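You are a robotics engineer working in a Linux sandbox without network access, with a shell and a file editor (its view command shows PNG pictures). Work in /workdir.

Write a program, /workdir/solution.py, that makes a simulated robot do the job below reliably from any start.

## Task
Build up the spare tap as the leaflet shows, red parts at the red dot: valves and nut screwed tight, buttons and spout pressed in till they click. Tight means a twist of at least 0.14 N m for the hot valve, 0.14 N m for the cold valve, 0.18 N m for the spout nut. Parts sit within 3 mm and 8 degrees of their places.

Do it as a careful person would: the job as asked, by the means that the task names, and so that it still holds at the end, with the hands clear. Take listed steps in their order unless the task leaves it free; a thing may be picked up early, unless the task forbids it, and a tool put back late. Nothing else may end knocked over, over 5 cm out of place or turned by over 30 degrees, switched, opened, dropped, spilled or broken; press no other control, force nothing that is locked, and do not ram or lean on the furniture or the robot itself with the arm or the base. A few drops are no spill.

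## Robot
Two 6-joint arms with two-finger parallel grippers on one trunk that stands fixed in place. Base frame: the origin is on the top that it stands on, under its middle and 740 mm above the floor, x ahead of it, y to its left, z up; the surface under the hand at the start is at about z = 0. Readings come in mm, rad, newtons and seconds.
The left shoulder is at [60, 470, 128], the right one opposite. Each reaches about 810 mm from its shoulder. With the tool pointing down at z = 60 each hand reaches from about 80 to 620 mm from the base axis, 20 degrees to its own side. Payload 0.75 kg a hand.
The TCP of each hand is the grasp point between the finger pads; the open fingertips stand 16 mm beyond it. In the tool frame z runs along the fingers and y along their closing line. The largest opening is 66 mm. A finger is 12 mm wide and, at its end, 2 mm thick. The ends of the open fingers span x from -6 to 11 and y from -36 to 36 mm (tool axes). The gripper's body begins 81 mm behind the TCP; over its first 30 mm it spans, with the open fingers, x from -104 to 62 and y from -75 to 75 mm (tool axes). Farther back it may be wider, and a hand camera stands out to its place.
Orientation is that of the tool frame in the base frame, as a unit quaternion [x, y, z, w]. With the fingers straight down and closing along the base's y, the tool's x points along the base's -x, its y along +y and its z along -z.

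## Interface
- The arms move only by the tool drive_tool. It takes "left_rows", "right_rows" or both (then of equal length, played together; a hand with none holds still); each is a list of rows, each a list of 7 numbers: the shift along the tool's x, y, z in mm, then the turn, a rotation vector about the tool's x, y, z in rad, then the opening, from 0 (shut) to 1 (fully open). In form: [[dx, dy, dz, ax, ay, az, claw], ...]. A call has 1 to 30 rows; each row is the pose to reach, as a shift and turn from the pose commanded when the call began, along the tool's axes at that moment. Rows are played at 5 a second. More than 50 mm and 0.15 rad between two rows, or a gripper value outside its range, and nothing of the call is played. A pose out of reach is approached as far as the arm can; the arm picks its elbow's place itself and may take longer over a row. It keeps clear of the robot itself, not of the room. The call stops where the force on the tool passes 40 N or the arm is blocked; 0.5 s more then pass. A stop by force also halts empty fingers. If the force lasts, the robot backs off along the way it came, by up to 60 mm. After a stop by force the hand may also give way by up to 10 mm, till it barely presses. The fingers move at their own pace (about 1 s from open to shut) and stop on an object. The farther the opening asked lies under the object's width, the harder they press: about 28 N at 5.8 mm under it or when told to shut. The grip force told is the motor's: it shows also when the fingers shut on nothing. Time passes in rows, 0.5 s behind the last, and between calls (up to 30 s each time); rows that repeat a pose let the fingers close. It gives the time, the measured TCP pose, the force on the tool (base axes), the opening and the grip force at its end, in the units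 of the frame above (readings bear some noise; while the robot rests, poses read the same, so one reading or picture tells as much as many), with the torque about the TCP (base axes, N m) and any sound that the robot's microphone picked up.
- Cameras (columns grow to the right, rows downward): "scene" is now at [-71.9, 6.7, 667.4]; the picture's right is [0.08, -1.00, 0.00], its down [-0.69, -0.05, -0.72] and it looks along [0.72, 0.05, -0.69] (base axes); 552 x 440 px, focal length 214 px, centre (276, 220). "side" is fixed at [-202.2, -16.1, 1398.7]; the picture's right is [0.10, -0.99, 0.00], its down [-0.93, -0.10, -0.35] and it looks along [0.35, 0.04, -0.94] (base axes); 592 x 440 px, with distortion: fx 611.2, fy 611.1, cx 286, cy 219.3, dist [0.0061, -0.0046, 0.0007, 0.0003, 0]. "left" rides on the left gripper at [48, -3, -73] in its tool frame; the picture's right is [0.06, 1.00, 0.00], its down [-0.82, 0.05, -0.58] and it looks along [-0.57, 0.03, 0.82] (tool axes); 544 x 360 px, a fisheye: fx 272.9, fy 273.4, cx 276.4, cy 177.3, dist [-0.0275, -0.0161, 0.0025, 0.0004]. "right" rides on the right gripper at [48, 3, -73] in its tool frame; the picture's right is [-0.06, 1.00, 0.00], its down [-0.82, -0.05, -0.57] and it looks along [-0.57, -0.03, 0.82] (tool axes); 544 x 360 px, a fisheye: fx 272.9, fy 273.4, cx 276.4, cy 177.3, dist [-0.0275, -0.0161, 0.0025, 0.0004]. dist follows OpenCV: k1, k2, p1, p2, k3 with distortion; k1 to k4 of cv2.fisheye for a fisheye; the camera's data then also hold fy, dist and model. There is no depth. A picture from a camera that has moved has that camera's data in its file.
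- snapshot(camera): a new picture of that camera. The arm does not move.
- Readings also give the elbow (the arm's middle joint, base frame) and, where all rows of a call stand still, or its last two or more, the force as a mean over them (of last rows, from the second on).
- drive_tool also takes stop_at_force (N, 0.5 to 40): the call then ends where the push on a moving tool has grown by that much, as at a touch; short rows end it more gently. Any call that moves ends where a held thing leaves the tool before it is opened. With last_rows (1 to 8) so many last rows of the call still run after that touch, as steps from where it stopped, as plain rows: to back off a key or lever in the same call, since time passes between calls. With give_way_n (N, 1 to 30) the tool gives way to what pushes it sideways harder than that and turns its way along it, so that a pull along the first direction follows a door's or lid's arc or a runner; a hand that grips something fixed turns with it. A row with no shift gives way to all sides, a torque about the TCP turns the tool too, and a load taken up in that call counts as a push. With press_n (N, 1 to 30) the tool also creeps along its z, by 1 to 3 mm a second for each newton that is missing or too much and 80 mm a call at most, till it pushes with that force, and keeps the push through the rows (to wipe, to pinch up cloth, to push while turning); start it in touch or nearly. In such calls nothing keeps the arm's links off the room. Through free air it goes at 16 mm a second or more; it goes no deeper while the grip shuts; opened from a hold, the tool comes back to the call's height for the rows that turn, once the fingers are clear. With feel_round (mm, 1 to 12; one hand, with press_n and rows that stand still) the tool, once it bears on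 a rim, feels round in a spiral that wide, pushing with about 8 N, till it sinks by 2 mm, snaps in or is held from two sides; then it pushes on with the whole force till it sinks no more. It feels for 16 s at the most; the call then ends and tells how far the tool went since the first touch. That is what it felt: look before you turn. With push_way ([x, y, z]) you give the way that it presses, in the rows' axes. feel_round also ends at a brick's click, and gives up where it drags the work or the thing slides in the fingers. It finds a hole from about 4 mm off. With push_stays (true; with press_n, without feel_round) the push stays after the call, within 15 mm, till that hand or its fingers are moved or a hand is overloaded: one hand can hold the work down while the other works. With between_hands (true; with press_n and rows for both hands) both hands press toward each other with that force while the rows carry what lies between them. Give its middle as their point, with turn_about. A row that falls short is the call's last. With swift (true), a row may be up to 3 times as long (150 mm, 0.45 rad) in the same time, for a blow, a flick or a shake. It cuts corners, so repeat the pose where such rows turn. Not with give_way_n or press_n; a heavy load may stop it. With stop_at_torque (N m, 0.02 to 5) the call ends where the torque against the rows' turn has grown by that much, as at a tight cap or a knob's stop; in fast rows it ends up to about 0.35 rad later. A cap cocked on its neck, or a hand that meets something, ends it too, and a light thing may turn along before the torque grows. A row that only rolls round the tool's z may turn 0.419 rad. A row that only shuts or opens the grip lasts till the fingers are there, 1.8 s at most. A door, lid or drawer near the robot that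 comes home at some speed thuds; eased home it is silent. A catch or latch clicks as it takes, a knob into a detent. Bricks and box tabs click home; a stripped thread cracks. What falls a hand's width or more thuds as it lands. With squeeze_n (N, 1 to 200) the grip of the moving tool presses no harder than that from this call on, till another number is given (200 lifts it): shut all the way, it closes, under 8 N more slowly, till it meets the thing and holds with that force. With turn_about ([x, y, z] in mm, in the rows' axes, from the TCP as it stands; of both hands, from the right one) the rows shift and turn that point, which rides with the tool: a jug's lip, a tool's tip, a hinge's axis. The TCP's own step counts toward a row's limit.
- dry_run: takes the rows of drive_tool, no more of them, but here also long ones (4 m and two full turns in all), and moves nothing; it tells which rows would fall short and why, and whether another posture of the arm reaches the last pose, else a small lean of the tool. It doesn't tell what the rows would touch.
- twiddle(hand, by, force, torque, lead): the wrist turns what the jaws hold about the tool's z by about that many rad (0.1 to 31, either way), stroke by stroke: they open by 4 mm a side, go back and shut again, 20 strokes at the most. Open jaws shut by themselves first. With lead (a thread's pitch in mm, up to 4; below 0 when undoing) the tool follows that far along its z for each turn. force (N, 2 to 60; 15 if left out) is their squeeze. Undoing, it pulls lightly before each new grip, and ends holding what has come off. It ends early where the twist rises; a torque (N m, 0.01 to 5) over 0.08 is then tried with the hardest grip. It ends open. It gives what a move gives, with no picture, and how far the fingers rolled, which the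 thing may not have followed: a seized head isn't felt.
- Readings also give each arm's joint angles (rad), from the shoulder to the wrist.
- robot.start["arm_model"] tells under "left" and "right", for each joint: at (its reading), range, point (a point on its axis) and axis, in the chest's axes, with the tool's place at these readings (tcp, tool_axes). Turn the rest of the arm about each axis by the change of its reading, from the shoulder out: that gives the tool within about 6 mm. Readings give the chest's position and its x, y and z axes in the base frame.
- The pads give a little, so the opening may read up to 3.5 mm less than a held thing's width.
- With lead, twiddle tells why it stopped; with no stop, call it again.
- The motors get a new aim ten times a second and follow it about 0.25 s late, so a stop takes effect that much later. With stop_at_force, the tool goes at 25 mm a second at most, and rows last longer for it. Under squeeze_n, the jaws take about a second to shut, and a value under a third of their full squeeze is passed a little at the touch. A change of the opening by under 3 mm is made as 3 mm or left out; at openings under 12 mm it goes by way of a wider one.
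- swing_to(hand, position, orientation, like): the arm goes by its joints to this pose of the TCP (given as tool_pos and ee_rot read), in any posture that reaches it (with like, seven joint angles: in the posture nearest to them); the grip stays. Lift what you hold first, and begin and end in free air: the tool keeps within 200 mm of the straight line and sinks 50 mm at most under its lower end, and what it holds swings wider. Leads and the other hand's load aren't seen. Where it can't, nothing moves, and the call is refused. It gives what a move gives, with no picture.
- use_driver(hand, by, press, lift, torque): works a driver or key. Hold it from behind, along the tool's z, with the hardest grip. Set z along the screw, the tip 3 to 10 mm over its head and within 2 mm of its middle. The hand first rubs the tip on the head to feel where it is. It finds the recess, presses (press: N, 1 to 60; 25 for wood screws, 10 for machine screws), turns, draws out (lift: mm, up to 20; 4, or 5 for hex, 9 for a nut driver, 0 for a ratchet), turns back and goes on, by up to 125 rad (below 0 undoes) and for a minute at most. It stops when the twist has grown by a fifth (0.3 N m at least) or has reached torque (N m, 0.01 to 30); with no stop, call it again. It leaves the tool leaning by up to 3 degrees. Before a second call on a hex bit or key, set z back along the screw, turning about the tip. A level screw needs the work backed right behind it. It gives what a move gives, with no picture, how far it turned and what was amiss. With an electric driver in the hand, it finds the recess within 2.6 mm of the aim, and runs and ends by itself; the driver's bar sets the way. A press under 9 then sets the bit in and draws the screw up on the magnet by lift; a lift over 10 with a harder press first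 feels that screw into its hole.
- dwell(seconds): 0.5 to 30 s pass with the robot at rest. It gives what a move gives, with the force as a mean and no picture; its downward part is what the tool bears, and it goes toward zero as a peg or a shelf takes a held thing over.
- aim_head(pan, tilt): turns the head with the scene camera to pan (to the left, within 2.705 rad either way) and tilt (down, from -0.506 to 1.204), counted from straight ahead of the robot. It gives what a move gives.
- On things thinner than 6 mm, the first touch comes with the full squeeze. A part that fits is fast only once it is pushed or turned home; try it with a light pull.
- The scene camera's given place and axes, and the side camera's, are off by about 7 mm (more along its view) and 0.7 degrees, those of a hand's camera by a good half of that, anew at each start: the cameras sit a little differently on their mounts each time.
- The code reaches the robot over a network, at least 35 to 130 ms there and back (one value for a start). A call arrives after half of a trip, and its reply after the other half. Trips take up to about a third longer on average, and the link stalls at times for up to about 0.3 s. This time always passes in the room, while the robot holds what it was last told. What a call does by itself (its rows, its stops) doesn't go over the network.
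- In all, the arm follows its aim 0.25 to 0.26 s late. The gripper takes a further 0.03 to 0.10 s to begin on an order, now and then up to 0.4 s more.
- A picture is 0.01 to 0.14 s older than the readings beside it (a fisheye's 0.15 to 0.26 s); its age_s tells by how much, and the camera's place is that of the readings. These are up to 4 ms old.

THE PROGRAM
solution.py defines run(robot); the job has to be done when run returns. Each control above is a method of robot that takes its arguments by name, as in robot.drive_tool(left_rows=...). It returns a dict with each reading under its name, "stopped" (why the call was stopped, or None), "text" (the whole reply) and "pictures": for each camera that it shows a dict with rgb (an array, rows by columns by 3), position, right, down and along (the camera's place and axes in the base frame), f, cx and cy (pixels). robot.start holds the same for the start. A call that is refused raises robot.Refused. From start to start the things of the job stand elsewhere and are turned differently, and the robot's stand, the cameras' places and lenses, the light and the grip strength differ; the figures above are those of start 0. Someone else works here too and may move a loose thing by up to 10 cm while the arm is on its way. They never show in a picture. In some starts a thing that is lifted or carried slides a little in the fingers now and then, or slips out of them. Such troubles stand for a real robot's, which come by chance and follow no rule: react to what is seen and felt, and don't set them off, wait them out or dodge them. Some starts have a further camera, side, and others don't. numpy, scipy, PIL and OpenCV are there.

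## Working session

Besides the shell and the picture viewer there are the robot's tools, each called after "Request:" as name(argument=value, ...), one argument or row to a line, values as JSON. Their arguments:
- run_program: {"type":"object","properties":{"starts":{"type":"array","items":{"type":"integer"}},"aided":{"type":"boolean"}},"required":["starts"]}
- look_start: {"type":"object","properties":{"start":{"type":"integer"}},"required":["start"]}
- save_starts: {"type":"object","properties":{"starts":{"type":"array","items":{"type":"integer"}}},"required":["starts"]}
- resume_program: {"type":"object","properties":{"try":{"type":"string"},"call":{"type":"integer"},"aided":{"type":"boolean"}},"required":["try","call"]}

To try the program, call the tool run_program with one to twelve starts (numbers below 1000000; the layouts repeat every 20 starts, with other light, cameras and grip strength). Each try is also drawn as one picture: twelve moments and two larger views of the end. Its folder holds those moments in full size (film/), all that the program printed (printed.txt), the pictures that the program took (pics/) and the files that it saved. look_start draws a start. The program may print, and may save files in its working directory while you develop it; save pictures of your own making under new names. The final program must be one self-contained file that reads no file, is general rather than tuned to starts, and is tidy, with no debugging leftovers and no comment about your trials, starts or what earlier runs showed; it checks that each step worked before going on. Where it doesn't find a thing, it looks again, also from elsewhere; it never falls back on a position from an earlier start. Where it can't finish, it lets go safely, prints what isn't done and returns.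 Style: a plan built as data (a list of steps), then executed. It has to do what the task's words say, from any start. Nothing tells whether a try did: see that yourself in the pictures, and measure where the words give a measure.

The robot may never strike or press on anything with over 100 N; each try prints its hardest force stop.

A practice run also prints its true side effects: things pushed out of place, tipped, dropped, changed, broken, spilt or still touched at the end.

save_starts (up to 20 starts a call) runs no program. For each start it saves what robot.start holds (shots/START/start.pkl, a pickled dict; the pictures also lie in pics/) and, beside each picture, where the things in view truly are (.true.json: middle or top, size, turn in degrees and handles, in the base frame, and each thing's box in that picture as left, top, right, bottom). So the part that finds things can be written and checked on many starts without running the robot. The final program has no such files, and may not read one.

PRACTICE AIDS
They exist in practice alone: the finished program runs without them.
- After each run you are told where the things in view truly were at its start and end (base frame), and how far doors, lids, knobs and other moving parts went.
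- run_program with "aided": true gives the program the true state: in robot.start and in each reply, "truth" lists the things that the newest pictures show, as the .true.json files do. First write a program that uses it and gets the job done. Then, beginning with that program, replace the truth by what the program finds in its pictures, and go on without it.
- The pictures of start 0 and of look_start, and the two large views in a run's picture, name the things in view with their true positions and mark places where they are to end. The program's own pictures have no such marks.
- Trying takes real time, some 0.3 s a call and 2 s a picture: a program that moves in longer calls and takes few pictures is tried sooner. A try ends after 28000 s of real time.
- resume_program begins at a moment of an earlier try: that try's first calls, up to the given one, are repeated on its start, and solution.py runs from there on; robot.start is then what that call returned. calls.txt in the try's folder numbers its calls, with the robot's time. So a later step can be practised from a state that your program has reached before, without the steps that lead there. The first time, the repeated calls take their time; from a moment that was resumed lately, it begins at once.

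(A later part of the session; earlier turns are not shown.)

```bash
cd /workdir && cat src/h_skills.py src/y_plan.py
```

```text
# ---------------------------------------------------------------------------
# Handling the parts
# ---------------------------------------------------------------------------

# How a part is held: the fingertips' height over its foot, the width that the jaws read, their
# squeeze, and the place of its axis along the tool's x.
Hold = namedtuple("Hold", "tip width squeeze offset", defaults=(200, 2.4))
HOLDS = {
    "jumper": Hold(26, 6.5), "washer": Hold(-0.5, 28), "valve": Hold(29, 19.5, offset=1.2), "seal": Hold(-0.3, 24.5, 5),
    "nut": Hold(5, 35, 14, 1.2), "shroud": Hold(18, 37), "head": Hold(4, 23.3, offset=3.2), "button": Hold(2.5, 16.6),
    "spout": Hold(100, 15.5)}

# How a part goes in, as heights of its foot over the body's: what it has to clear, the stages
# on its way down, and where it ends.
Fit = namedtuple("Fit", "top stages seat")
FITS = {
    "jumper": Fit(58, (51.5, 43, 36), 36), "washer": Fit(71, (59.6,), 56), "valve": Fit(71, (66.5, 55), 48.3),
    "seal": Fit(64, (65,), 62.5), "nut": Fit(66, (58.5,), 53), "shroud": Fit(117.5, (79, 69, 58), 58),
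    "head": Fit(117.5, (112.5, 103, 92), 92), "button": Fit(117.5, (112.5,), 111),
    "spout": Fit(71.5, (66.5, 57, 47, 39.5), 34.8)}
RINGS = ("washer", "seal")

# A thread's pitch, the hold for the last twist, that twist in N m, and the most that it grows by in a rad.
Thread = namedtuple("Thread", "pitch hold twist stiffness")
THREADS = {"valve": Thread(1.75, Hold(15.5, 24, offset=1.2), 0.23, 2),
           "nut": Thread(1.5, Hold(5, 35, offset=1.2), 0.3, 7)}

# A grip: the tool's pose in the part's frame, and from where in that frame the hand comes.
Grip = namedtuple("Grip", "tool approach hold")
SLID = spread([0.1, 0.1, 2.5], [1, 6, 1])


def grip_from_above(kind, yaw, hold=None, lean=0.0):
    hold = hold or HOLDS[kind]
    top = max(apply(solid.frame, solid.skin())[:, 2].max() for solid in SHAPES[kind])
    tool = pose((hold.tip + 6) * Z, rot(yaw * Z) @ rot(lean * Y) @ DOWN) @ pose([-hold.offset, 0, 6 - TIP])
    return Grip(tool, Z * max(top - hold.tip + 14, 30), hold)


def carrying_grips(kind):
    if kind == "spout":
        tool = pose(HOLDS[kind].tip * Z, rot(np.pi * Z) @ rot(-np.radians(20) * Y) @ DOWN) @ pose([-2, 0, -5])
        return [Grip(tool, 45 * X, HOLDS[kind])]
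    leans = (0, 0.3) if kind in ("jumper", "shroud", "button") else (0,)
    return [grip_from_above(kind, yaw, lean=lean) for lean in leans for yaw in (YAWS[3::6] if kind == "head" else YAWS)]


def side_grip(arm, bend, lean):
    """A grip on the spout from the arm's side, with the fingers closing in its plane, at an angle along its bend.
    On the stem the camera is under the fingers, on the bend it is over them."""
    outward, downward = np.array([np.cos(bend), 0, np.sin(bend)]), np.array([np.sin(bend), 0, -np.cos(bend)])
    middle = SPOUT_BEND * (outward - X) + Z * (SPOUT_STEM if bend else HOLDS["spout"].tip + 5)
    pointing = np.cos(lean) * downward - np.sin(lean) * arm.leftward * Y
    closing = outward * arm.leftward * (-1 if bend else 1)
    tool = pose(middle, np.c_[np.cross(closing, pointing), closing, pointing]) @ pose([-2, 0, -5])
    return Grip(tool, 45 * arm.leftward * Y, HOLDS["spout"])


class Fitter:
    def __init__(self, robot):
        self.bench = Bench(robot)
        self.arm = None
        self.chance = np.random.default_rng(1)

    # -- getting about

    def room(self, arm=None, but=None):
        return Room(self.bench.things, arm or self.arm, but)

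    def travel(self, goal):
        if self.arm.adrift:
            self.arm.anchor()
        held = any(thing.holder is self.arm for thing in self.bench.things)
        self.arm.follow(self.room().route(goal, self.arm.width if held else self.arm.opening))

    def park(self):
        side = self.arm.leftward
        self.travel(self.bench.calibration.stand() @ pose([200, 340 * side, 240], rot(-0.7 * side * Z) @ DOWN))

    def use(self, arm):
        if self.arm not in (None, arm):
            self.park()
        self.arm = arm

    def watch(self, part, least=FAIR_MATCH):
        """Looks, and makes sure that the part is where it is thought to be."""
        self.bench.look(self.arm)
        if part.match < least:
            raise Lost(f"the {part.kind} isn't where it was")

    def spot(self, port, height=0.0, yaw=0.0):
        return self.bench.body.place @ pose([0, port, height], rot(yaw * Z))

    # -- finding

    def overview(self, spot):
        """Looks down on a spot of the board from high up, with the hand that gets there more easily."""
        choices = []
        for arm in self.bench.arms.values():
            room = self.room(arm)
            for yaw in (0, -0.4 * arm.leftward):
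                tool = pose([*spot, 0], rot(yaw * Z)) @ pose([-25, 0, OVERVIEW], DOWN)
                cost = room.awkwardness([tool], FULL_OPENING) + 30 * abs(yaw) - arm.leftward * spot[1] / 2
                choices.append((cost + 20 * (arm is not self.arm), arm, tool))
        cost, arm, tool = min(choices, key=lambda choice: choice[0])
        if cost == np.inf:
            return []
        self.use(arm)
        arm.opening = FULL_OPENING
        self.travel(tool)
        sighting = self.bench.look(arm)
        return [sighting] if sighting.match > FAIR_MATCH else []

    def seek(self, parts, rounds):
        """Takes one round of overviews after another, till all of these parts are found."""
        things, views = self.bench.things, []
        for spots in rounds:
            views += [view for spot in spots for view in self.overview(spot)]
            for kind in FINDING_ORDER:
                missing = [part for part in parts if part.kind == kind and part not in things]
                if missing and views:
                    pick_out(views, missing, things)
            if all(part in things for part in parts):
                return views
        raise Setback("no sight of the " + ", ".join(sorted({part.kind for part in parts if part not in things})))

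    def survey(self, parts):
        """Finds all parts, and the port with the red dot."""
        for arm in self.bench.arms.values():
            self.bench.look(arm, Picture(self.bench.robot.start["pictures"][arm.side]))
        views = self.seek(parts, ROUNDS)
        left, right = (redness(views, "dot", self.spot(side * DOT_Y), self.bench.things) for side in (1, -1))
        return np.sign(left - right) * PORT_Y

    def find_again(self, part):
        if part in self.bench.things:
            self.bench.things.remove(part)
        x, y = np.clip(part.place[:2, 3], [-60, -260], [60, 260])
        self.seek([part], [[(x, y)], [(-x, y)] if abs(x) > 30 else [(-70, y), (70, y)], *ROUNDS])

    # -- taking and letting go

    def best_spot(self, arm, part, port, in_hand):
        """The part's yaw at which the hand has most room to put it in, and the cost of that."""
        fit, room = FITS[part.kind], self.room(arm, but=part)
        yaws = {"head": YAWS[::6], "spout": YAWS[15:22]}.get(part.kind, YAWS)
        costs = [room.awkwardness([self.spot(port, height, yaw) @ inverse(in_hand) for height in (fit.top + 10, fit.stages[-1])],
                                  HOLDS[part.kind].width + 9) + 20 * abs(wrap(yaw)) * (part.kind == "spout") for yaw in yaws]
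        return yaws[np.argmin(costs)], min(costs)

    def best_grip(self, arm, part, grips):
        room = self.room(arm, but=part)
        costs = [room.awkwardness([part.place @ pose(share * grip.approach) @ grip.tool for share in (0, 0.5, 1, 1.5)],
                                  grip.hold.width + 20) for grip in grips]
        return grips[np.argmin(costs)], min(costs)

    def close_on(self, part, grip, within=1.0):
        """Brings the open fingers from near by to their grip, and shuts them."""
        arm, hold = self.arm, grip.hold
        pads = np.array([hold.offset, 0, TIP - 4])
        if np.linalg.norm(arm.miss(part.place @ grip.tool, pads)[:3]) > 5:
            arm.move(part.place @ pose(8 * unit(grip.approach)) @ grip.tool, part.place @ grip.tool, pace=8)
            self.watch(part, FAINT_MATCH)
        arm.trim(part.place @ grip.tool, pads, within, leeway=1.0)
        arm.jaws(0, squeeze_n=hold.squeeze)
        if abs(arm.width - hold.width) > 3:
            raise Setback(f"the fingers closed to {arm.width:.0f} mm, not on the {part.kind}")

    def take(self, part, grip):
        self.arm.opening = grip.hold.width + 20
        self.travel(part.place @ pose(grip.approach) @ grip.tool)
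        part.doubt = part.loosened(rough_doubt(part.kind) / 1.5)
        self.watch(part)
        self.close_on(part, grip)

    def lift(self, part):
        part.hand_to(self.arm)
        part.place[:3, 3] -= Y * apply(part.place, HOLDS[part.kind].tip * Z)[1]
        self.arm.move(raised(self.arm.tool(), 50 if part.kind == "spout" else 30), pace=10)
        self.watch(part)

    def fetch(self, part, port):
        """Picks the part up with the arm that has the easier work."""
        choices = []
        for arm in self.bench.arms.values():
            grip, cost = self.best_grip(arm, part, carrying_grips(part.kind))
            if cost < np.inf:
                choices.append((cost + self.best_spot(arm, part, port, inverse(grip.tool))[1], arm, grip))
        cost, arm, grip = min(choices, key=lambda choice: choice[0], default=(np.inf, None, None))
        if cost == np.inf:
            raise Setback(f"no hand reaches the {part.kind}")
        self.use(arm)
        self.take(part, grip)
        self.lift(part)

    def let_go(self, part, away):
        """Opens the fingers a little and draws them away by this step."""
        if part.holder:
            part.hand_to(None)
        self.arm.release(self.arm.width + 9)
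        self.arm.move(pose(away) @ self.arm.tool(), pace=12)

    def back_off(self, part):
        """After a setback: keeps what is still held, lets go of anything else, and raises the hand."""
        arm = self.arm
        arm.jaws(arm.opening)
        if part.holder and abs(arm.width - HOLDS[part.kind].width) > 3:
            part.hand_to(None)
        arm.release(0 if part.holder else arm.width + 9)
        if arm.adrift:
            arm.anchor()
        room = self.room()
        arm.move(room.above(arm.tool(), max(CROSSING, room.lowest(arm.tool()) + 25)), pace=12)

    # -- putting in

    def misfit(self, part, port, height):
        """How far the part's foot is beside and above a height in a port, in mm, and its tilt in degrees."""
        place = inverse(self.spot(port, height)) @ part.where()
        return np.hypot(*place[:2, 3]), place[2, 3], np.degrees(angle_between(place[:3, 2], Z))

    def peck_down(self, part, port, yaw, height, last):
        """Sets the held part down, lifts it and sets it down a little elsewhere, till its foot gets to this height."""
        def arrived():
            beside, above, _ = self.misfit(part, port, height)
            if part.kind in RINGS:
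                return beside < 0.7 and (above < 1.8 or above < 4 and self.arm.force[2] > 6)
            return above < 1.8

        for attempt in range(12):
            foot = part.place[:3, 3]
            step = self.arm.miss(self.spot(port, height - 1, yaw) @ inverse(part.place), foot)
            step[3:] *= height == FITS[part.kind].stages[0]
            if attempt:
                step *= [0.6, 0.6, 0, 0.3, 0.3, 0.3]
                above, push = self.misfit(part, port, height)[1], self.arm.force[2]
                step[2] = max(push - 9, 0) / 4 - (above > 1.3) * np.clip((6 - push) / 2, 0, above)
                step[:2] += self.chance.normal(size=2) * 0.12 * attempt * (part.kind not in RINGS)
            self.arm.peck(step, foot)
            if arrived() and not last and self.arm.force[2] < 6:
                return
            if arrived() or attempt % 3 == 2 or self.arm.force[2] > 6 and part.kind not in RINGS:
                self.bench.look(self.arm)
                if arrived():
                    return
        raise Setback(f"the {part.kind} doesn't go in")

    def put_in(self, part, port):
        """Fetches the part and brings it down into its port. It is still held at the end."""
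        if not part.holder:
            self.fetch(part, port)
        fit = FITS[part.kind]
        yaw, _ = self.best_spot(self.arm, part, port, part.place)
        self.travel(self.spot(port, fit.top + 14, yaw) @ inverse(part.place))
        part.doubt = part.loosened(SLID)
        self.watch(part)
        over = min(fit.stages[0] + 11, fit.top + 7)
        self.arm.move(*[self.spot(port, height, yaw) @ inverse(part.place) for height in (fit.top + 7, over)], pace=10)
        self.bench.look(self.arm)
        for height in fit.stages:
            self.peck_down(part, port, yaw, height, last=height == fit.stages[-1])

    def check(self, part, port, height):
        """Looks whether the part sits in its port."""
        ring = part.kind in RINGS
        part.place = self.spot(port, height, heading((inverse(self.spot(port)) @ part.place)[:3, 0]))
        part.doubt = spread([1, 1, 0.1 if ring else 1.5], [0.5, 0.5, 1] if ring else [1.5, 1.5, 12])
        self.watch(part, FAINT_MATCH)
        beside, above, tilt = self.misfit(part, port, height)
        if beside > (1.3 if ring else 2.2) or above > 2.2 or tilt > 5:
            raise Setback(f"the {part.kind} sits {beside:.1f} mm beside and {above:.1f} mm above its place")

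    def lay_in(self, part, port):
        self.put_in(part, port)
        self.let_go(part, grip_from_above(part.kind, 0).approach)
        fit = FITS[part.kind]
        self.check(part, port, fit.seat if part.kind in RINGS else fit.stages[-1])

    # -- screwing

    def free_rolls(self, part, opening):
        """How far the open hand can roll back and on from where it is, in rad."""
        room, tool, reach = self.room(but=part), self.arm.tool(), []
        least = min(room.gaps(tool, opening).min(), 6) - 3
        for way in (-1, 1):
            angles = np.arange(0, 2.85 - way * self.arm.rolled(), 0.1)
            tight = [room.gaps(tool @ pose(axes=rot(way * angle * Z)), opening).min() < least for angle in angles]
            reach.append(way * 0.1 * max(np.argmax(tight + [True]) - 1, 0))
        return reach

    def regrip(self, part, port, hold, most):
        """Lets go of a screwed part, rolls back and takes it again. Tells the twist that the wrist's friction shows."""
        arm = self.arm
        arm.release(max(hold.width, arm.width) + 12)
        arm.roll(max(self.free_rolls(part, arm.width)[0], -most))
        friction = abs(arm.twist())
        part.place = self.spot(port, (inverse(self.spot(port)) @ part.place)[2, 3], heading(part.place[:3, 0]))
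        part.doubt = spread([0.3, 0.3, 1.0], [0.3, 0.3, 20])
        self.watch(part, FAINT_MATCH)
        yaw = heading((inverse(part.place) @ arm.tool())[:3, 1]) - np.pi / 2
        self.close_on(part, grip_from_above(part.kind, yaw, hold), 0.8)
        return friction

    def tighten(self, part, port):
        """Twists on in small steps. Tells whether the part came tight."""
        thread, arm = THREADS[part.kind], self.arm
        goal = thread.twist + self.regrip(part, port, thread.hold, most=1.5)
        end = arm.rolled() + min(self.free_rolls(part, arm.width)[1], 1.5)
        for _ in range(40):
            if arm.twist() >= goal or arm.rolled() > end:
                break
            arm.roll((goal + 0.06 - max(arm.twist(), 0)) / thread.stiffness)
        return arm.twist() >= goal

    def screw_in(self, part, port):
        thread, fit = THREADS[part.kind], FITS[part.kind]
        beside, above, _ = self.misfit(part, port, fit.stages[-1])
        if part.holder or beside > 2.5 or above > 2.5:
            self.put_in(part, port)
            part.hand_to(None)
        else:
            self.take(part, self.best_grip(self.arm, part, carrying_grips(part.kind))[0])
        arm, friction = self.arm, 0.05
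        for _ in range(16):
            start, angle = arm.rolled(), self.free_rolls(part, arm.width)[1]
            stopped = arm.roll(angle, angle * thread.pitch / (2 * np.pi), rate=0.25, stop_at_torque=0.12)
            turned = arm.rolled() - start
            part.place = part.place @ pose(-Z * turned * thread.pitch / (2 * np.pi), rot(-turned * Z))
            if (stopped or arm.twist() > friction + 0.11) and self.tighten(part, port):
                break
            friction = self.regrip(part, port, HOLDS[part.kind], most=6)
        else:
            raise Setback(f"the {part.kind} doesn't come tight")
        self.let_go(part, grip_from_above(part.kind, 0, thread.hold).approach)
        self.check(part, port, fit.seat)

    # -- pressing

    def press(self, point):
        """Presses down harder and harder with a point of the tool's frame. Tells whether something clicked."""
        arm = self.arm
        heard, start = len(arm.sounds), apply(arm.tool(), point)
        for force in np.arange(4, 36, 1.5):
            arm.bear(force * Z, point)
            if len(arm.sounds) > heard or np.linalg.norm(apply(arm.tool(), point) - start) > 9:
                break
        for share in (0.5, 0.1, 0):
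            arm.bear(share * force * Z, point)
        return len(arm.sounds) > heard

    def press_button(self, part, port):
        fit = FITS[part.kind]
        beside, above, _ = self.misfit(part, port, fit.stages[-1])
        if part.holder or beside > 2.5 or above > 2.5:
            self.lay_in(part, port)
        arm, tips = self.arm, np.array([3.2, 0, TIP])
        top = part.place @ pose(part.skin[:, 2].max() * Z)
        goal = pose(top[:3, 3], rot(Z * heading(-arm.tool()[:3, 0])) @ DOWN) @ pose(-tips)
        arm.jaws(0, squeeze_n=200)
        arm.move(raised(goal, 8), pace=8)
        for height in (6, 3, -2):
            arm.peck(arm.miss(raised(goal, height), tips), tips)
        clicked = self.press(tips)
        arm.move(raised(arm.tool(), 25), pace=12)
        arm.jaws(40)
        if not clicked:
            raise Setback("the button doesn't click")
        self.check(part, port, fit.seat)

    # -- the spout

    def yaw_of(self, part):
        return heading((inverse(self.bench.body.place) @ part.place)[:3, 0])

    def view_spout(self, part, port):
        """Looks at the spout from the front. While it is loose, it leans toward its outlet."""
        self.arm.opening = FULL_OPENING
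        self.travel(self.spot(port) @ pose([-160, 0, 190], rot(-0.44 * Y) @ DOWN))
        part.place = self.spot(port, FITS["spout"].seat + 1, self.yaw_of(part)) @ nudge(np.r_[0, 0, 0, -0.04 * Y], 20 * Z)
        part.doubt = turning(part.place) @ spread([0.5, 0.3, 1.5], [0.7, 1.5, 8]) @ turning(part.place).T
        self.watch(part)

    def swivel(self, part, port):
        """Turns the loose spout to the front."""
        grip = side_grip(self.arm, 0, np.radians(40))
        self.take(part, grip)
        turns = [self.spot(port, 0, -angle) @ inverse(self.spot(port)) for angle in np.linspace(0, self.yaw_of(part), 12)[1:]]
        self.arm.move(*[turn @ self.arm.tool() for turn in turns])
        part.place = turns[-1] @ part.place
        self.let_go(part, part.place[:3, :3] @ grip.approach)

    def fit_spout(self, part, port):
        fit = FITS[part.kind]
        beside, above, _ = self.misfit(part, port, fit.stages[-1])
        if part.holder or beside > 3.5 or above > 3.5:
            self.put_in(part, port)
            self.let_go(part, part.where()[:3, :3] @ carrying_grips("spout")[0].approach)
        for _ in range(5):
            self.view_spout(part, port)
            if abs(self.yaw_of(part)) < np.radians(2):
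                break
            self.swivel(part, port)
        else:
            raise Setback("the spout doesn't turn to the front")
        grip = side_grip(self.arm, np.radians(40), np.radians(75))
        self.take(part, grip)
        upright = self.spot(port, (inverse(self.spot(port)) @ part.place)[2, 3])
        self.arm.move(upright @ inverse(part.place) @ self.arm.tool(), pace=3)
        part.place = upright
        clicked = self.press(apply(inverse(grip.tool), grip.tool[2, 3] * Z))
        self.let_go(part, part.place[:3, :3] @ grip.approach)
        if not clicked:
            raise Setback("the spout doesn't click")
        self.view_spout(part, port)


# ---------------------------------------------------------------------------
# The plan
# ---------------------------------------------------------------------------

HOT, MIDDLE, COLD = 1, 0, -1  # the ports, counted toward the red dot
ATTEMPTS = 4
Step = namedtuple("Step", "text skill kind port colour", defaults=(None,))
PLAN = [
    Step("jumper into the hot port", Fitter.lay_in, "jumper", HOT),
    Step("jumper into the cold port", Fitter.lay_in, "jumper", COLD),
    Step("washer onto the cold port", Fitter.lay_in, "washer", COLD),
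    Step("washer onto the hot port", Fitter.lay_in, "washer", HOT),
    Step("hot valve screwed tight", Fitter.screw_in, "valve", HOT, "red"),
    Step("cold valve screwed tight", Fitter.screw_in, "valve", COLD, "blue"),
    Step("seal onto the middle port", Fitter.lay_in, "seal", MIDDLE),
    Step("spout nut screwed tight", Fitter.screw_in, "nut", MIDDLE),
    Step("shroud over the cold valve", Fitter.lay_in, "shroud", COLD),
    Step("shroud over the hot valve", Fitter.lay_in, "shroud", HOT),
    Step("cross head onto the hot valve", Fitter.lay_in, "head", HOT),
    Step("cross head onto the cold valve", Fitter.lay_in, "head", COLD),
    Step("blue button pressed in", Fitter.press_button, "button", COLD, "blue"),
    Step("red button pressed in", Fitter.press_button, "button", HOT, "red"),
    Step("spout pressed in", Fitter.fit_spout, "spout", MIDDLE),
]


def carry_out(fitter, step, part, port):
    """Tries a step till it has worked."""
    lost = False
    for attempt in range(1, ATTEMPTS + 1):
        try:
            if lost and not part.holder:
                fitter.find_again(part)
            return step.skill(fitter, part, port)
        except Setback as setback:
            print(f"{step.text}: {setback}")
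            if attempt == ATTEMPTS:
                raise
            held = part.holder
            fitter.back_off(part)
            lost = isinstance(setback, Lost) or part.holder is not held or part not in fitter.bench.things


def run(robot):
    waiting = list(PLAN)
    fitter = Fitter(robot)
    spare = [Thing(step.kind, colour=step.colour) for step in PLAN]
    hot_port = fitter.survey(spare)
    while waiting:
        step = waiting[0]
        port = step.port * hot_port
        part = min((part for part in spare if (part.kind, part.colour) == (step.kind, step.colour)),
                   key=lambda part: abs(part.place[1, 3] - port))
        spare.remove(part)
        carry_out(fitter, step, part, port)
        waiting.pop(0)
    fitter.park()
```

```bash
cd /workdir && cat src/e_bench.py src/f_room.py src/g_finding.py src/c_kit.py
```

```text
# ---------------------------------------------------------------------------
# The bench: where the things are, kept up to date from the hands' pictures
# ---------------------------------------------------------------------------

# How far a thing may move between two pictures.
STANDING = spread([0.25, 0.25, 0.05], [0.05, 0.05, 0.1])
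FIXTURES = {"board": 0 * STANDING, "body": spread([0.15, 0.15, 0], [0, 0, 0.03])}
IN_HAND = spread([0.03, 0.1, 0.4], [0.4, 0.4, 0.3])
PADS = np.array([2.4, 0, 12])
FAIR_MATCH = 0.12
FAINT_MATCH = 0.07


class Thing:
    """A thing's place and doubt are in the board's frame or, while an arm holds it, in that tool's frame."""

    def __init__(self, kind, place=None, doubt=None, colour=None):
        self.kind, self.colour, self.solids = kind, colour, SHAPES[kind]
        self.skin = np.concatenate([apply(solid.frame, solid.skin()) for solid in self.solids])
        self.place, self.doubt = place, doubt
        self.holder = self.stand = None
        self.match = 0.0

    def where(self):
        return self.place if self.holder is None else self.holder.tool() @ self.place

    def hand_to(self, holder):
        place, self.holder = self.where(), holder
        self.place = place if holder is None else inverse(holder.tool()) @ place
        self.doubt = self.loosened(spread([0.35, 0.3, 0.6], [1, 2, 1]), 0)

    def loosened(self, play, kept=1):
        """Its doubt with some play added: about its foot where it stands, and about the pads where it is held."""
        return kept * self.doubt + (about_point(play, PADS - self.place[:3, 3]) if self.holder else play)


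class Sighting:
    """A fit of a hand's camera, and of all things in its view, to one picture."""

    def __init__(self, things, arm, picture, camera_doubt):
        self.arm, self.picture, self.finger_solids = arm, picture, finger_shape(arm.width)
        self.expected = picture.eye = arm.tool() @ arm.mount
        self.places = {thing: thing.place for thing in things}
        self.doubts = {thing: thing.loosened(IN_HAND if thing.holder else FIXTURES.get(thing.kind, STANDING))
                       for thing in things}
        self.matches, self.samples, self.match, self.camera_doubt = {}, {}, 0.0, camera_doubt
        firm = [thing for thing in things if not thing.holder and np.trace(thing.doubt[:3, :3]) < 5]
        self.search_camera(firm)
        self.search_things([thing for thing in things if thing not in firm])
        self.refine(things, camera_doubt)

    def frame(self, thing):
        if thing.holder is self.arm:
            return self.picture.eye @ inverse(self.arm.mount)
        return thing.holder.tool() if thing.holder else np.eye(4)

    def where(self, thing):
        return self.frame(thing) @ self.places[thing]

    def fingers(self):
        return self.finger_solids, self.picture.eye @ inverse(self.arm.mount)

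    def scenery(self, but=None):
        return [self.fingers()] + [(thing.solids, self.where(thing)) for thing in self.places if thing is not but]

    def outlines(self, things):
        found = {thing: visible_edges(self.picture, thing.solids, self.where(thing), self.scenery(thing)) for thing in things}
        return {thing: rows for thing, rows in found.items() if len(rows) >= 8}

    def search_camera(self, things):
        rows = np.concatenate([np.zeros((0, 3, 3)), *self.outlines(things).values()])
        if len(rows) >= 30:
            eye = self.expected[:3, 3]
            self.picture.eye = inverse(nudge(search(self.picture, rows, eye, self.camera_doubt), eye)) @ self.expected

    def search_things(self, things):
        for thing, rows in self.outlines(things).items():
            axes = turning(self.frame(thing))
            step = search(self.picture, rows, self.where(thing)[:3, 3], axes @ self.doubts[thing] @ axes.T)
            self.places[thing] = stepped(self.places[thing], axes.T @ step)

    def refine(self, things, camera_doubt):
        picture = self.picture
        for widths in ((3, 2, 1.3), (1.3, 0.9)):
            outlines = self.outlines(things)
            if not outlines:
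                return
            edges = Edges(picture, np.concatenate(list(outlines.values())), 7)
            owner = np.repeat(np.arange(len(outlines)), [len(rows) for rows in outlines.values()])
            standing = np.array([thing.holder is not self.arm for thing in outlines])[owner]
            rates = np.zeros((len(owner), 1 + len(outlines), 6))
            rates[:, 0] = -edges.rates(picture.eye[:3, 3]) * standing[:, None]
            for i, thing in enumerate(outlines):
                rates[owner == i, 1 + i] = edges.rates(self.where(thing)[:3, 3], owner == i) @ turning(self.frame(thing))
            rates = rates.reshape(len(owner), -1)
            prior = block_diag(*[np.linalg.inv(doubt) for doubt in [camera_doubt] + [self.doubts[t] for t in outlines]])
            back = [step_to(picture.eye, self.expected)] + [step_to(self.places[t], t.place) for t in outlines]
            step, known = settle(edges, rates, prior, np.concatenate(back), widths)
            picture.eye = stepped(picture.eye, step[:6])
            for thing, own in zip(outlines, step[6:].reshape(-1, 6)):
                self.places[thing] = stepped(self.places[thing], own)
        matches, remaining = edges.match(rates @ step), np.linalg.inv(known)
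        self.camera_doubt = remaining[:6, :6]
        self.match = matches[standing].sum() / (standing.sum() + 10)
        for i, thing in enumerate(outlines):
            self.doubts[thing] = remaining[6 * i + 6:6 * i + 12, 6 * i + 6:6 * i + 12]
            self.matches[thing], self.samples[thing] = matches[owner == i].mean(), (owner == i).sum()


def find_board(robot):
    """The board's rough pose in the base frame, from the head's camera."""
    shot = robot.start["pictures"]["scene"]
    for pan, tilt in ((0, 0.95), (0.3, 0.85), (-0.3, 0.85), (0, 0.7), (0, 0.8)):
        finds = [locate(Picture(shot), SHAPES["board"][:1], pose([320, y, 24]), spread([60, 70, 5], [0.5, 0.5, 8]))
                 for y in (0, -60, 60)]
        place, match, _ = max(finds, key=lambda find: find[1])
        if match > 0.24:
            return place
        robot.aim_head(pan=pan, tilt=tilt)
        shot = robot.snapshot(camera="scene")["pictures"]["scene"]
    raise Setback("the board isn't in sight")


class Bench:
    def __init__(self, robot):
        self.robot = robot
        self.calibration = Calibration(inverse(find_board(robot)), spread([8, 8, 6], [0.6, 0.6, 1]))
        self.arms = {side: Arm(robot, side, self.calibration) for side in ("left", "right")}
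        self.board = Thing("board", np.eye(4), spread(0.01, 0.001))
        self.body = Thing("body", pose([10, 0, 0]), spread([0.5, 0.5, 0.01], [0.005, 0.005, 0.3]))
        self.things = [self.board, self.body]

    def snapshot(self, arm):
        picture = Picture(self.robot.snapshot(camera=arm.side)["pictures"][arm.side])
        picture.eye = arm.tool() @ arm.mount
        return picture

    def look(self, arm, picture=None):
        """Takes a picture and learns from it where the hand is, and the things that match it."""
        picture = picture or self.snapshot(arm)
        rates = self.calibration.camera_rates(arm)
        for slide in (0, 4, 12):
            doubt = self.calibration.doubt + block_diag(spread([slide, slide, 0], [0, 0, slide / 5]), np.zeros((30, 30)))
            sighting = Sighting(self.things, arm, picture, rates @ doubt @ rates.T)
            if sighting.match > FAIR_MATCH + 0.03 * (slide > 0):
                self.calibration.doubt = doubt
                self.calibration.learn(rates, step_to(sighting.expected, picture.eye), sighting.camera_doubt)
                break
        else:
            sighting = Sighting(self.things, arm, picture, rates @ self.calibration.doubt @ rates.T)
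        for thing in self.things:
            thing.match = sighting.matches.get(thing, 0.0) * (thing.holder is arm or sighting.match > FAIR_MATCH)
            if thing.match > FAINT_MATCH:
                thing.place, thing.doubt = sighting.places[thing], sighting.doubts[thing]
        return sighting


# ---------------------------------------------------------------------------
# Room to move in
# ---------------------------------------------------------------------------

TIP = 15.8  # the fingertips' place along the tool's z
PALM = [box(-24, 24, -77, 77, -101, -77), box(-122, 15, -27, 27, -140, -88),
        box(15, 63, -12, 12, -93, -68), box(-42, 42, -42, 42, -225, -133)]
FINGER = Block([(x, y, TIP) for x in (-3, 9.5) for y in (0, 2.5)]
               + [(x, y, z) for x in (-30, 30) for y in (4, 33) for z in (-42, -77)])
ROOMY = 15.0  # mm of gap that leave nothing to wish for
CROSSING = 85.0  # mm over the board at which fingertips and loads cross it


class Room:
    """What a hand and its load have to keep clear of: the things, the board, and the leaflet's place behind it."""

    def __init__(self, things, arm, but=None):
        clouds = [apply(thing.place, thing.skin) for thing in things if not thing.holder and thing is not but]
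        self.points, self.firsts = np.concatenate(clouds), np.cumsum([0] + [len(cloud) for cloud in clouds[:-1]])
        self.tree = cKDTree(self.points)
        self.arm = arm
        self.ends = np.concatenate([[TIP * Z]] + [apply(thing.place, thing.skin) for thing in things if thing.holder is arm])

    def gaps(self, tool, opening):
        points = apply(inverse(tool), self.points)
        beside = np.c_[points[:, 0], abs(points[:, 1]) - opening / 2, points[:, 2]]
        gaps = np.array([block.gaps(points) for block in PALM] + [FINGER.gaps(beside)])
        x, _, z = apply(tool, np.concatenate([block.corners for block in PALM])).T
        load = self.tree.query(apply(tool, self.ends), distance_upper_bound=ROOMY)[0].min()
        return np.r_[z.min(), (160 + 0.3 * z - x).min(), np.minimum.reduceat(gaps, self.firsts, axis=1).ravel(), load]

    def crowding(self, tool, opening):
        """A cost for little room. The fingers and the load are watched, and need less of it."""
        gaps = self.gaps(tool, opening)
        gaps[-1 - len(self.firsts):] += ROOMY - 4
        return (np.maximum(ROOMY - gaps, 0) ** 2).sum()

    def awkwardness(self, tools, opening):
        """A cost for working at these poses: little room, a leaning hand, a stretched arm or a twisted wrist."""
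        postures = [self.arm.posture(tool) for tool in tools]
        if any(joints is None for joints in postures):
            return np.inf
        return (max(self.crowding(tool, opening) for tool in tools) + 100 * angle_between(tools[0][:3, 2], -Z)
                + max(4 * joints[5] ** 2 + 40 * max(1.4 - joints[2], 0) ** 2 for joints in postures))

    def lowest(self, tool):
        return apply(tool, self.ends)[:, 2].min()

    def above(self, tool, height):
        """The pose straight above where the lowest point has this height, or as near to that as the arm reaches."""
        rise = max(height - self.lowest(tool), 0)
        while rise > 0 and self.arm.posture(raised(tool, rise)) is None:
            rise -= 8
        return raised(tool, max(rise, 0))

    def route(self, goal, opening):
        """Joint angles that lead up, across and down to the goal, as low as there is room."""
        arm, start, routes = self.arm, self.arm.tool(), []
        least = min(self.gaps(start, opening).min(), self.gaps(goal, opening).min(), ROOMY) - 2
        for height in np.arange(CROSSING, 300, 25):
            rising, top = arm.path([self.above(start, height)], pace=25), arm.posture(self.above(goal, height))
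            sinking = None if top is None else arm.path([goal], pace=25, joints=top)
            if rising and sinking:
                path = rising + arm.sweep(rising[-1], top, 35, 0.13) + sinking
                routes.append((min(self.gaps(arm.calibration.tool(arm, joints), opening).min() for joints in path), path))
                if routes[-1][0] > least:
                    break
        gap, path = max(routes, key=lambda route: route[0], default=(-np.inf, None))
        if gap < min(least, 4):
            raise Setback(f"the {arm.side} hand finds no free way")
        return path


# ---------------------------------------------------------------------------
# Finding parts anywhere on the board
# ---------------------------------------------------------------------------

YAWS = np.radians(np.arange(0, 360, 15))
TILE = 56.0
TILES = TILE * np.array([(x, y, 0) for x in np.arange(-2, 3) for y in np.arange(-5.5, 6)])
OVERVIEW = 229.0  # mm from the board to a hand that looks over it
ROUNDS = [[(65, -165), (-62, -165), (65, 165), (-62, 165)], [(0, 260), (-20, 60), (-20, -60), (0, -260)]]
FINDING_ORDER = ["shroud", "head", "nut", "valve", "seal", "washer", "jumper", "button", "spout"]  # look-alikes last
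Find = namedtuple("Find", "evidence match place")


def rough_doubt(kind):
    """The spout may lean in its stand."""
    return spread([2, 2, 0.2], [2.5, 2.5, 4], about=150 * Z) if kind == "spout" else spread([2, 2, 0.2], [0.1, 0.1, 4])


def guesses(views, part, rests):
    """For each tile of the board, the place where the pictures' edges look most like the part; the best first."""
    spout = part.kind == "spout"
    solids, pitch, blur, spacing = (part.solids[1:], 4, 3, 0.025) if spout else (part.solids, 2, 1.5, 0.012)
    span = np.arange(-TILE / 2, TILE / 2, pitch)
    steps = np.array([(x, y, 0, 0, 0, 0) for x in span for y in span])
    found = []
    for place in (pose(tile) @ rest for tile in TILES for rest in rests):
        scores = np.zeros(len(steps))
        for view in views:
            rows = visible_edges(view.picture, solids, place, (), spacing)
            if len(rows) >= 8:
                scores += np.maximum(sweep(view.picture, rows, place[:3, 3], steps, blur), 0) ** 2 * len(rows)
        found.append((scores.max(), stepped(place, steps[scores.argmax()])))
    return [place for _, place in sorted(found, key=lambda guess: -guess[0])]


def weigh(views, part, place, things):
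    """Fits the part near a place in each view, and tells how well they show it."""
    doubt, scenery = rough_doubt(part.kind), [(thing.solids, thing.place) for thing in things]
    places, matches, samples = zip(*[locate(view.picture, part.solids, place, doubt, [view.fingers(), *scenery]) for view in views])
    weights = np.maximum(matches, 0) ** 2 * samples + 1e-9
    step = weights @ np.array([step_to(place, fitted) for fitted in places]) / weights.sum()
    return Find(weights.sum(), np.dot(matches, samples) / (sum(samples) + 8), stepped(place, step))


def redness(views, kind, place, things):
    """How much redder than blue the paint at a place is."""
    radius, height = PAINT[kind]
    ring = apply(place, np.c_[radius * np.cos(YAWS), radius * np.sin(YAWS), np.full(len(YAWS), height)])
    scenery = [(thing.solids, thing.place) for thing in things]
    tones = [view.picture.sample(view.picture.pixels(ring)[None])[0][in_sight(view.picture, ring + Z, [view.fingers(), *scenery])]
             for view in views]
    return np.median(np.concatenate([np.zeros((1, 3)), *tones]) @ [0, 0.5, 1 / 0.7])


def rests(part):
    """The poses in which a part may be resting, at the board's origin."""
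    heights = [STANDS[part.kind].rest] if part.kind in STANDS else [0]
    if heights[0] > 2:
        heights = [0] if part.stand else heights + [0]
    yaws = {"head": YAWS[:6], "spout": YAWS}.get(part.kind, [0])
    return [pose(height * Z, rot(yaw * Z)) for height in heights for yaw in yaws]


def pick_out(views, parts, things):
    """Finds as many as it can of some parts of one kind, and adds them to the things."""
    def taken(place):
        skins = np.concatenate([apply(thing.place, thing.skin) for thing in things if thing is not parts[0].stand])
        skins = skins[(skins[:, 2] > 1) & (skins[:, 2] < 70)]
        return np.linalg.norm(skins[:, :2] - place[:2, 3], axis=1).min() < 8

    kind, finds = parts[0].kind, []
    for place in guesses(views, parts[0], rests(parts[0])):
        if len(finds) < 10 and not taken(place) and all(abs(step_to(place, find.place)).max() > 4 for find in finds):
            finds.append(weigh(views, parts[0], place, things))
    for find in sorted(finds, key=lambda find: -find.evidence):
        colour = ("red" if redness(views, kind, find.place, things) > 0.4 else "blue") if kind in PAINT else None
        part = next((part for part in parts if part not in things and part.colour == colour), None)
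        if part and find.match > FAIR_MATCH - 0.01 and not taken(find.place):
            part.place = weigh(views, part, find.place, things).place
            part.doubt = rough_doubt(kind) / 3
            things.append(part)
            if kind in STANDS and not part.stand and part.place[2, 3] > STANDS[kind].rest - 2:
                part.stand = Thing(f"{kind} stand", pose(part.place[:3, 3] * [1, 1, 0]), spread(1, 1))
                things.append(part.stand)


# ---------------------------------------------------------------------------
# The shapes of the kit. A part's origin is the middle of its foot; the
# board's is the middle of its top, and the body's lies under its middle port.
# ---------------------------------------------------------------------------

RIM = "rim"
PORT_Y, DOT_Y = 75.0, 43.0
SPOUT_RADIUS, SPOUT_BEND, SPOUT_STEM = 8.0, 55.0, 125.0


def disc(middle, facing, radius):
    return Turned([(0, -0.5), (radius, -0.5), (radius, 0, RIM), (0, 0)], along(middle, facing))


def board_shape():
    solids = [box(-140, 140, -339.5, 339.5, -24, -1.1, uprights=False), box(-26.3, -9.5, -106.9, 106.9, 0, 15.6)]
    for side in (1, -1):
        solids += [box(-9.5, 46, 94.6 * side, 106.9 * side, 0, 15.6), box(24.5, 43.7, 22.3 * side, 49.8 * side, 0, 26.1)]
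    return solids


def body_shape():
    solids = [Turned([(0, 0), (15, 0), (14.7, 63), (14.7, 64, RIM), (10, 64), (9, 61, RIM), (9, 40), (0, 40)]),
              rod([0, -PORT_Y, 20], [0, PORT_Y, 20], 13.9)]
    for side in (1, -1):
        port = side * PORT_Y * Y
        solids += [
            Turned([(0, 0), (19.1, 0), (19.1, 58.1, RIM), (15, 57.8, RIM), (15, 56), (11, 56), (10.3, 54.9, RIM),
                    (10.3, 30), (0, 30)], pose(port)),
            Turned([(0, 15), (11, 15), (11, 32), (17, 32), (17, 46), (13, 46), (23.5, 62), (23.5, 66), (10, 66),
                    (10, 72), (0, 72)], along(port + 20 * Z, X), outline=False),
            disc(port + [-18.4, 0, 39.8], -X, 5.8), disc([0, DOT_Y * side, 33.9], Z, 4.1)]
    return solids


def valve_shape():
    corners = np.arange(6) * np.pi / 3
    return [Turned([(0, 0), (10, 0), (10, 10.2), (14.1, 10.2), (14.1, 11.7, RIM), (10.4, 11.7), (10.3, 27),
                    (10.4, 37.6, RIM), (8.5, 39.5), (3.7, 39.5), (3.7, 63), (3, 63), (3, 69), (0, 69)]),
            prism(list(zip(13.85 * np.cos(corners), 13.85 * np.sin(corners))), 11.7, 27)]


def head_shape():
    solids = [Turned([(4, 0), (11, 0), (11, 16.4), (11.6, 17.4, RIM), (4.35, 18.3, RIM)], outline=False)]
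    for way in (X, Y, -X, -Y):
        solids += [rod(10 * way + 13.1 * Z, 20.8 * way + 13.1 * Z, 3.2), Ball(24.3 * way + 13.1 * Z, 4.45)]
    return solids


def spout_shape():
    """The neck bends toward -x."""
    bend = [[SPOUT_BEND * (np.cos(a) - 1), 0, SPOUT_STEM + SPOUT_BEND * np.sin(a)] for a in np.linspace(0, np.pi, 13)]
    outlet = Turned([(0, 0), (9.8, 0, RIM), (9.8, 15), (0, 15)], pose([-2 * SPOUT_BEND, 0, SPOUT_STEM - 6]))
    stem = Turned([(0, 0), (SPOUT_RADIUS, 0, RIM), (SPOUT_RADIUS, 126, RIM), (SPOUT_RADIUS, 126.1), (0, 126.1)])
    return [stem, outlet] + [rod(a, b, SPOUT_RADIUS) for a, b in zip(bend, bend[1:])]


SHAPES = {
    "board": board_shape(),
    "body": body_shape(),
    "jumper": [Turned([(0, 0), (9.05, 0), (9.05, 1, RIM), (9.3, 5.7, RIM), (3.9, 5.7), (3.9, 33.8, RIM), (3, 35.2, RIM),
                       (0, 35.2)])],
    "washer": [Turned([(10.7, 0), (14.5, 0, RIM), (14.7, 2.3, RIM), (10.7, 2.3, RIM)])],
    "valve": valve_shape(),
    "seal": [Turned([(8.5, 0.5), (11, 0), (12.5, 1.8, RIM), (11, 3.6), (9, 3.6), (8.3, 2, RIM)], outline=False)],
    "nut": [Turned([(15, 0), (17.6, 0), (17.9, 15.6, RIM), (16.3, 18.2, RIM), (10.6, 18.4, RIM), (8.7, 16, RIM)])],
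    "shroud": [Turned([(17, 0), (19.05, 0), (19.05, 30.9, RIM), (15.9, 34.5, RIM), (4.6, 34.3, RIM)])],
    "head": head_shape(),
    "button": [Turned([(0, 0), (8.7, 0), (8.7, 0.4, RIM), (8.95, 9.9, RIM), (7.5, 11.5), (0, 11.5)])],
    "spout": spout_shape(),
}

# The stands that some parts come on: the height of the part's foot, and the stand's radius and height.
Stand = namedtuple("Stand", "rest radius height")
STANDS = {"washer": Stand(10, 9, 13), "seal": Stand(10, 7, 14), "valve": Stand(1, 24, 11), "spout": Stand(1, 23, 32)}
SHAPES.update({f"{kind} stand": [rod(0 * Z, stand.height * Z, stand.radius, outline=False)] for kind, stand in STANDS.items()})

# Where red or blue shows: the radius and the height of a ring.
PAINT = {"valve": (7, 39.5), "button": (4, 11.5), "dot": (2, 33.9)}

# A finger's outline as the hand's camera sees it; y counts from the finger's tip.
FINGER_LINES = np.array([
    [(7.8, 0.08, 15.7), (-1.7, 0.08, 15.5)], [(-3.15, 0.45, 11.15), (-22.05, 5.63, -41.7)],
    [(9.0, 1.55, 13.6), (15.85, 16.2, -20.65)], [(11.75, 5.8, -45.6), (18.25, 6.65, -52.55)],
    [(15.75, 7.6, -56.3), (5.1, 7.2, -56.5)], [(7.05, 4.2, -26.9), (8.85, 6.45, -40.15)]])
FINGER_BLOCKS = [
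    [(9.4, -0.6, 16.7), (-3.1, -0.6, 16.7), (9.4, 1.5, 16.7), (-3.1, 1.5, 16.7), (21, 4, -39), (21, 26, -39),
     (-32, 7, -67), (-32, 36, -67), (19, 7, -67)],
    [(x, y, z) for x, z in ((18, -36), (26, -41), (29, -49), (26, -57), (19, -62), (19, -90), (7, -90), (7, -36))
     for y in (4, 36)]]


def finger_shape(opening):
    return [Block((np.array(corners) + Y * opening / 2) * [1, side, 1]) for corners in FINGER_BLOCKS for side in (1, -1)]


def finger_edges(opening):
    lines = [(line + Y * opening / 2) * [1, side, 1] for line in FINGER_LINES for side in (1, -1)]
    return np.vstack([line_samples(a, b, np.zeros(3), np.array([48, 0, -73]), 0.015) for a, b in lines]).reshape(-1, 3, 3)
```

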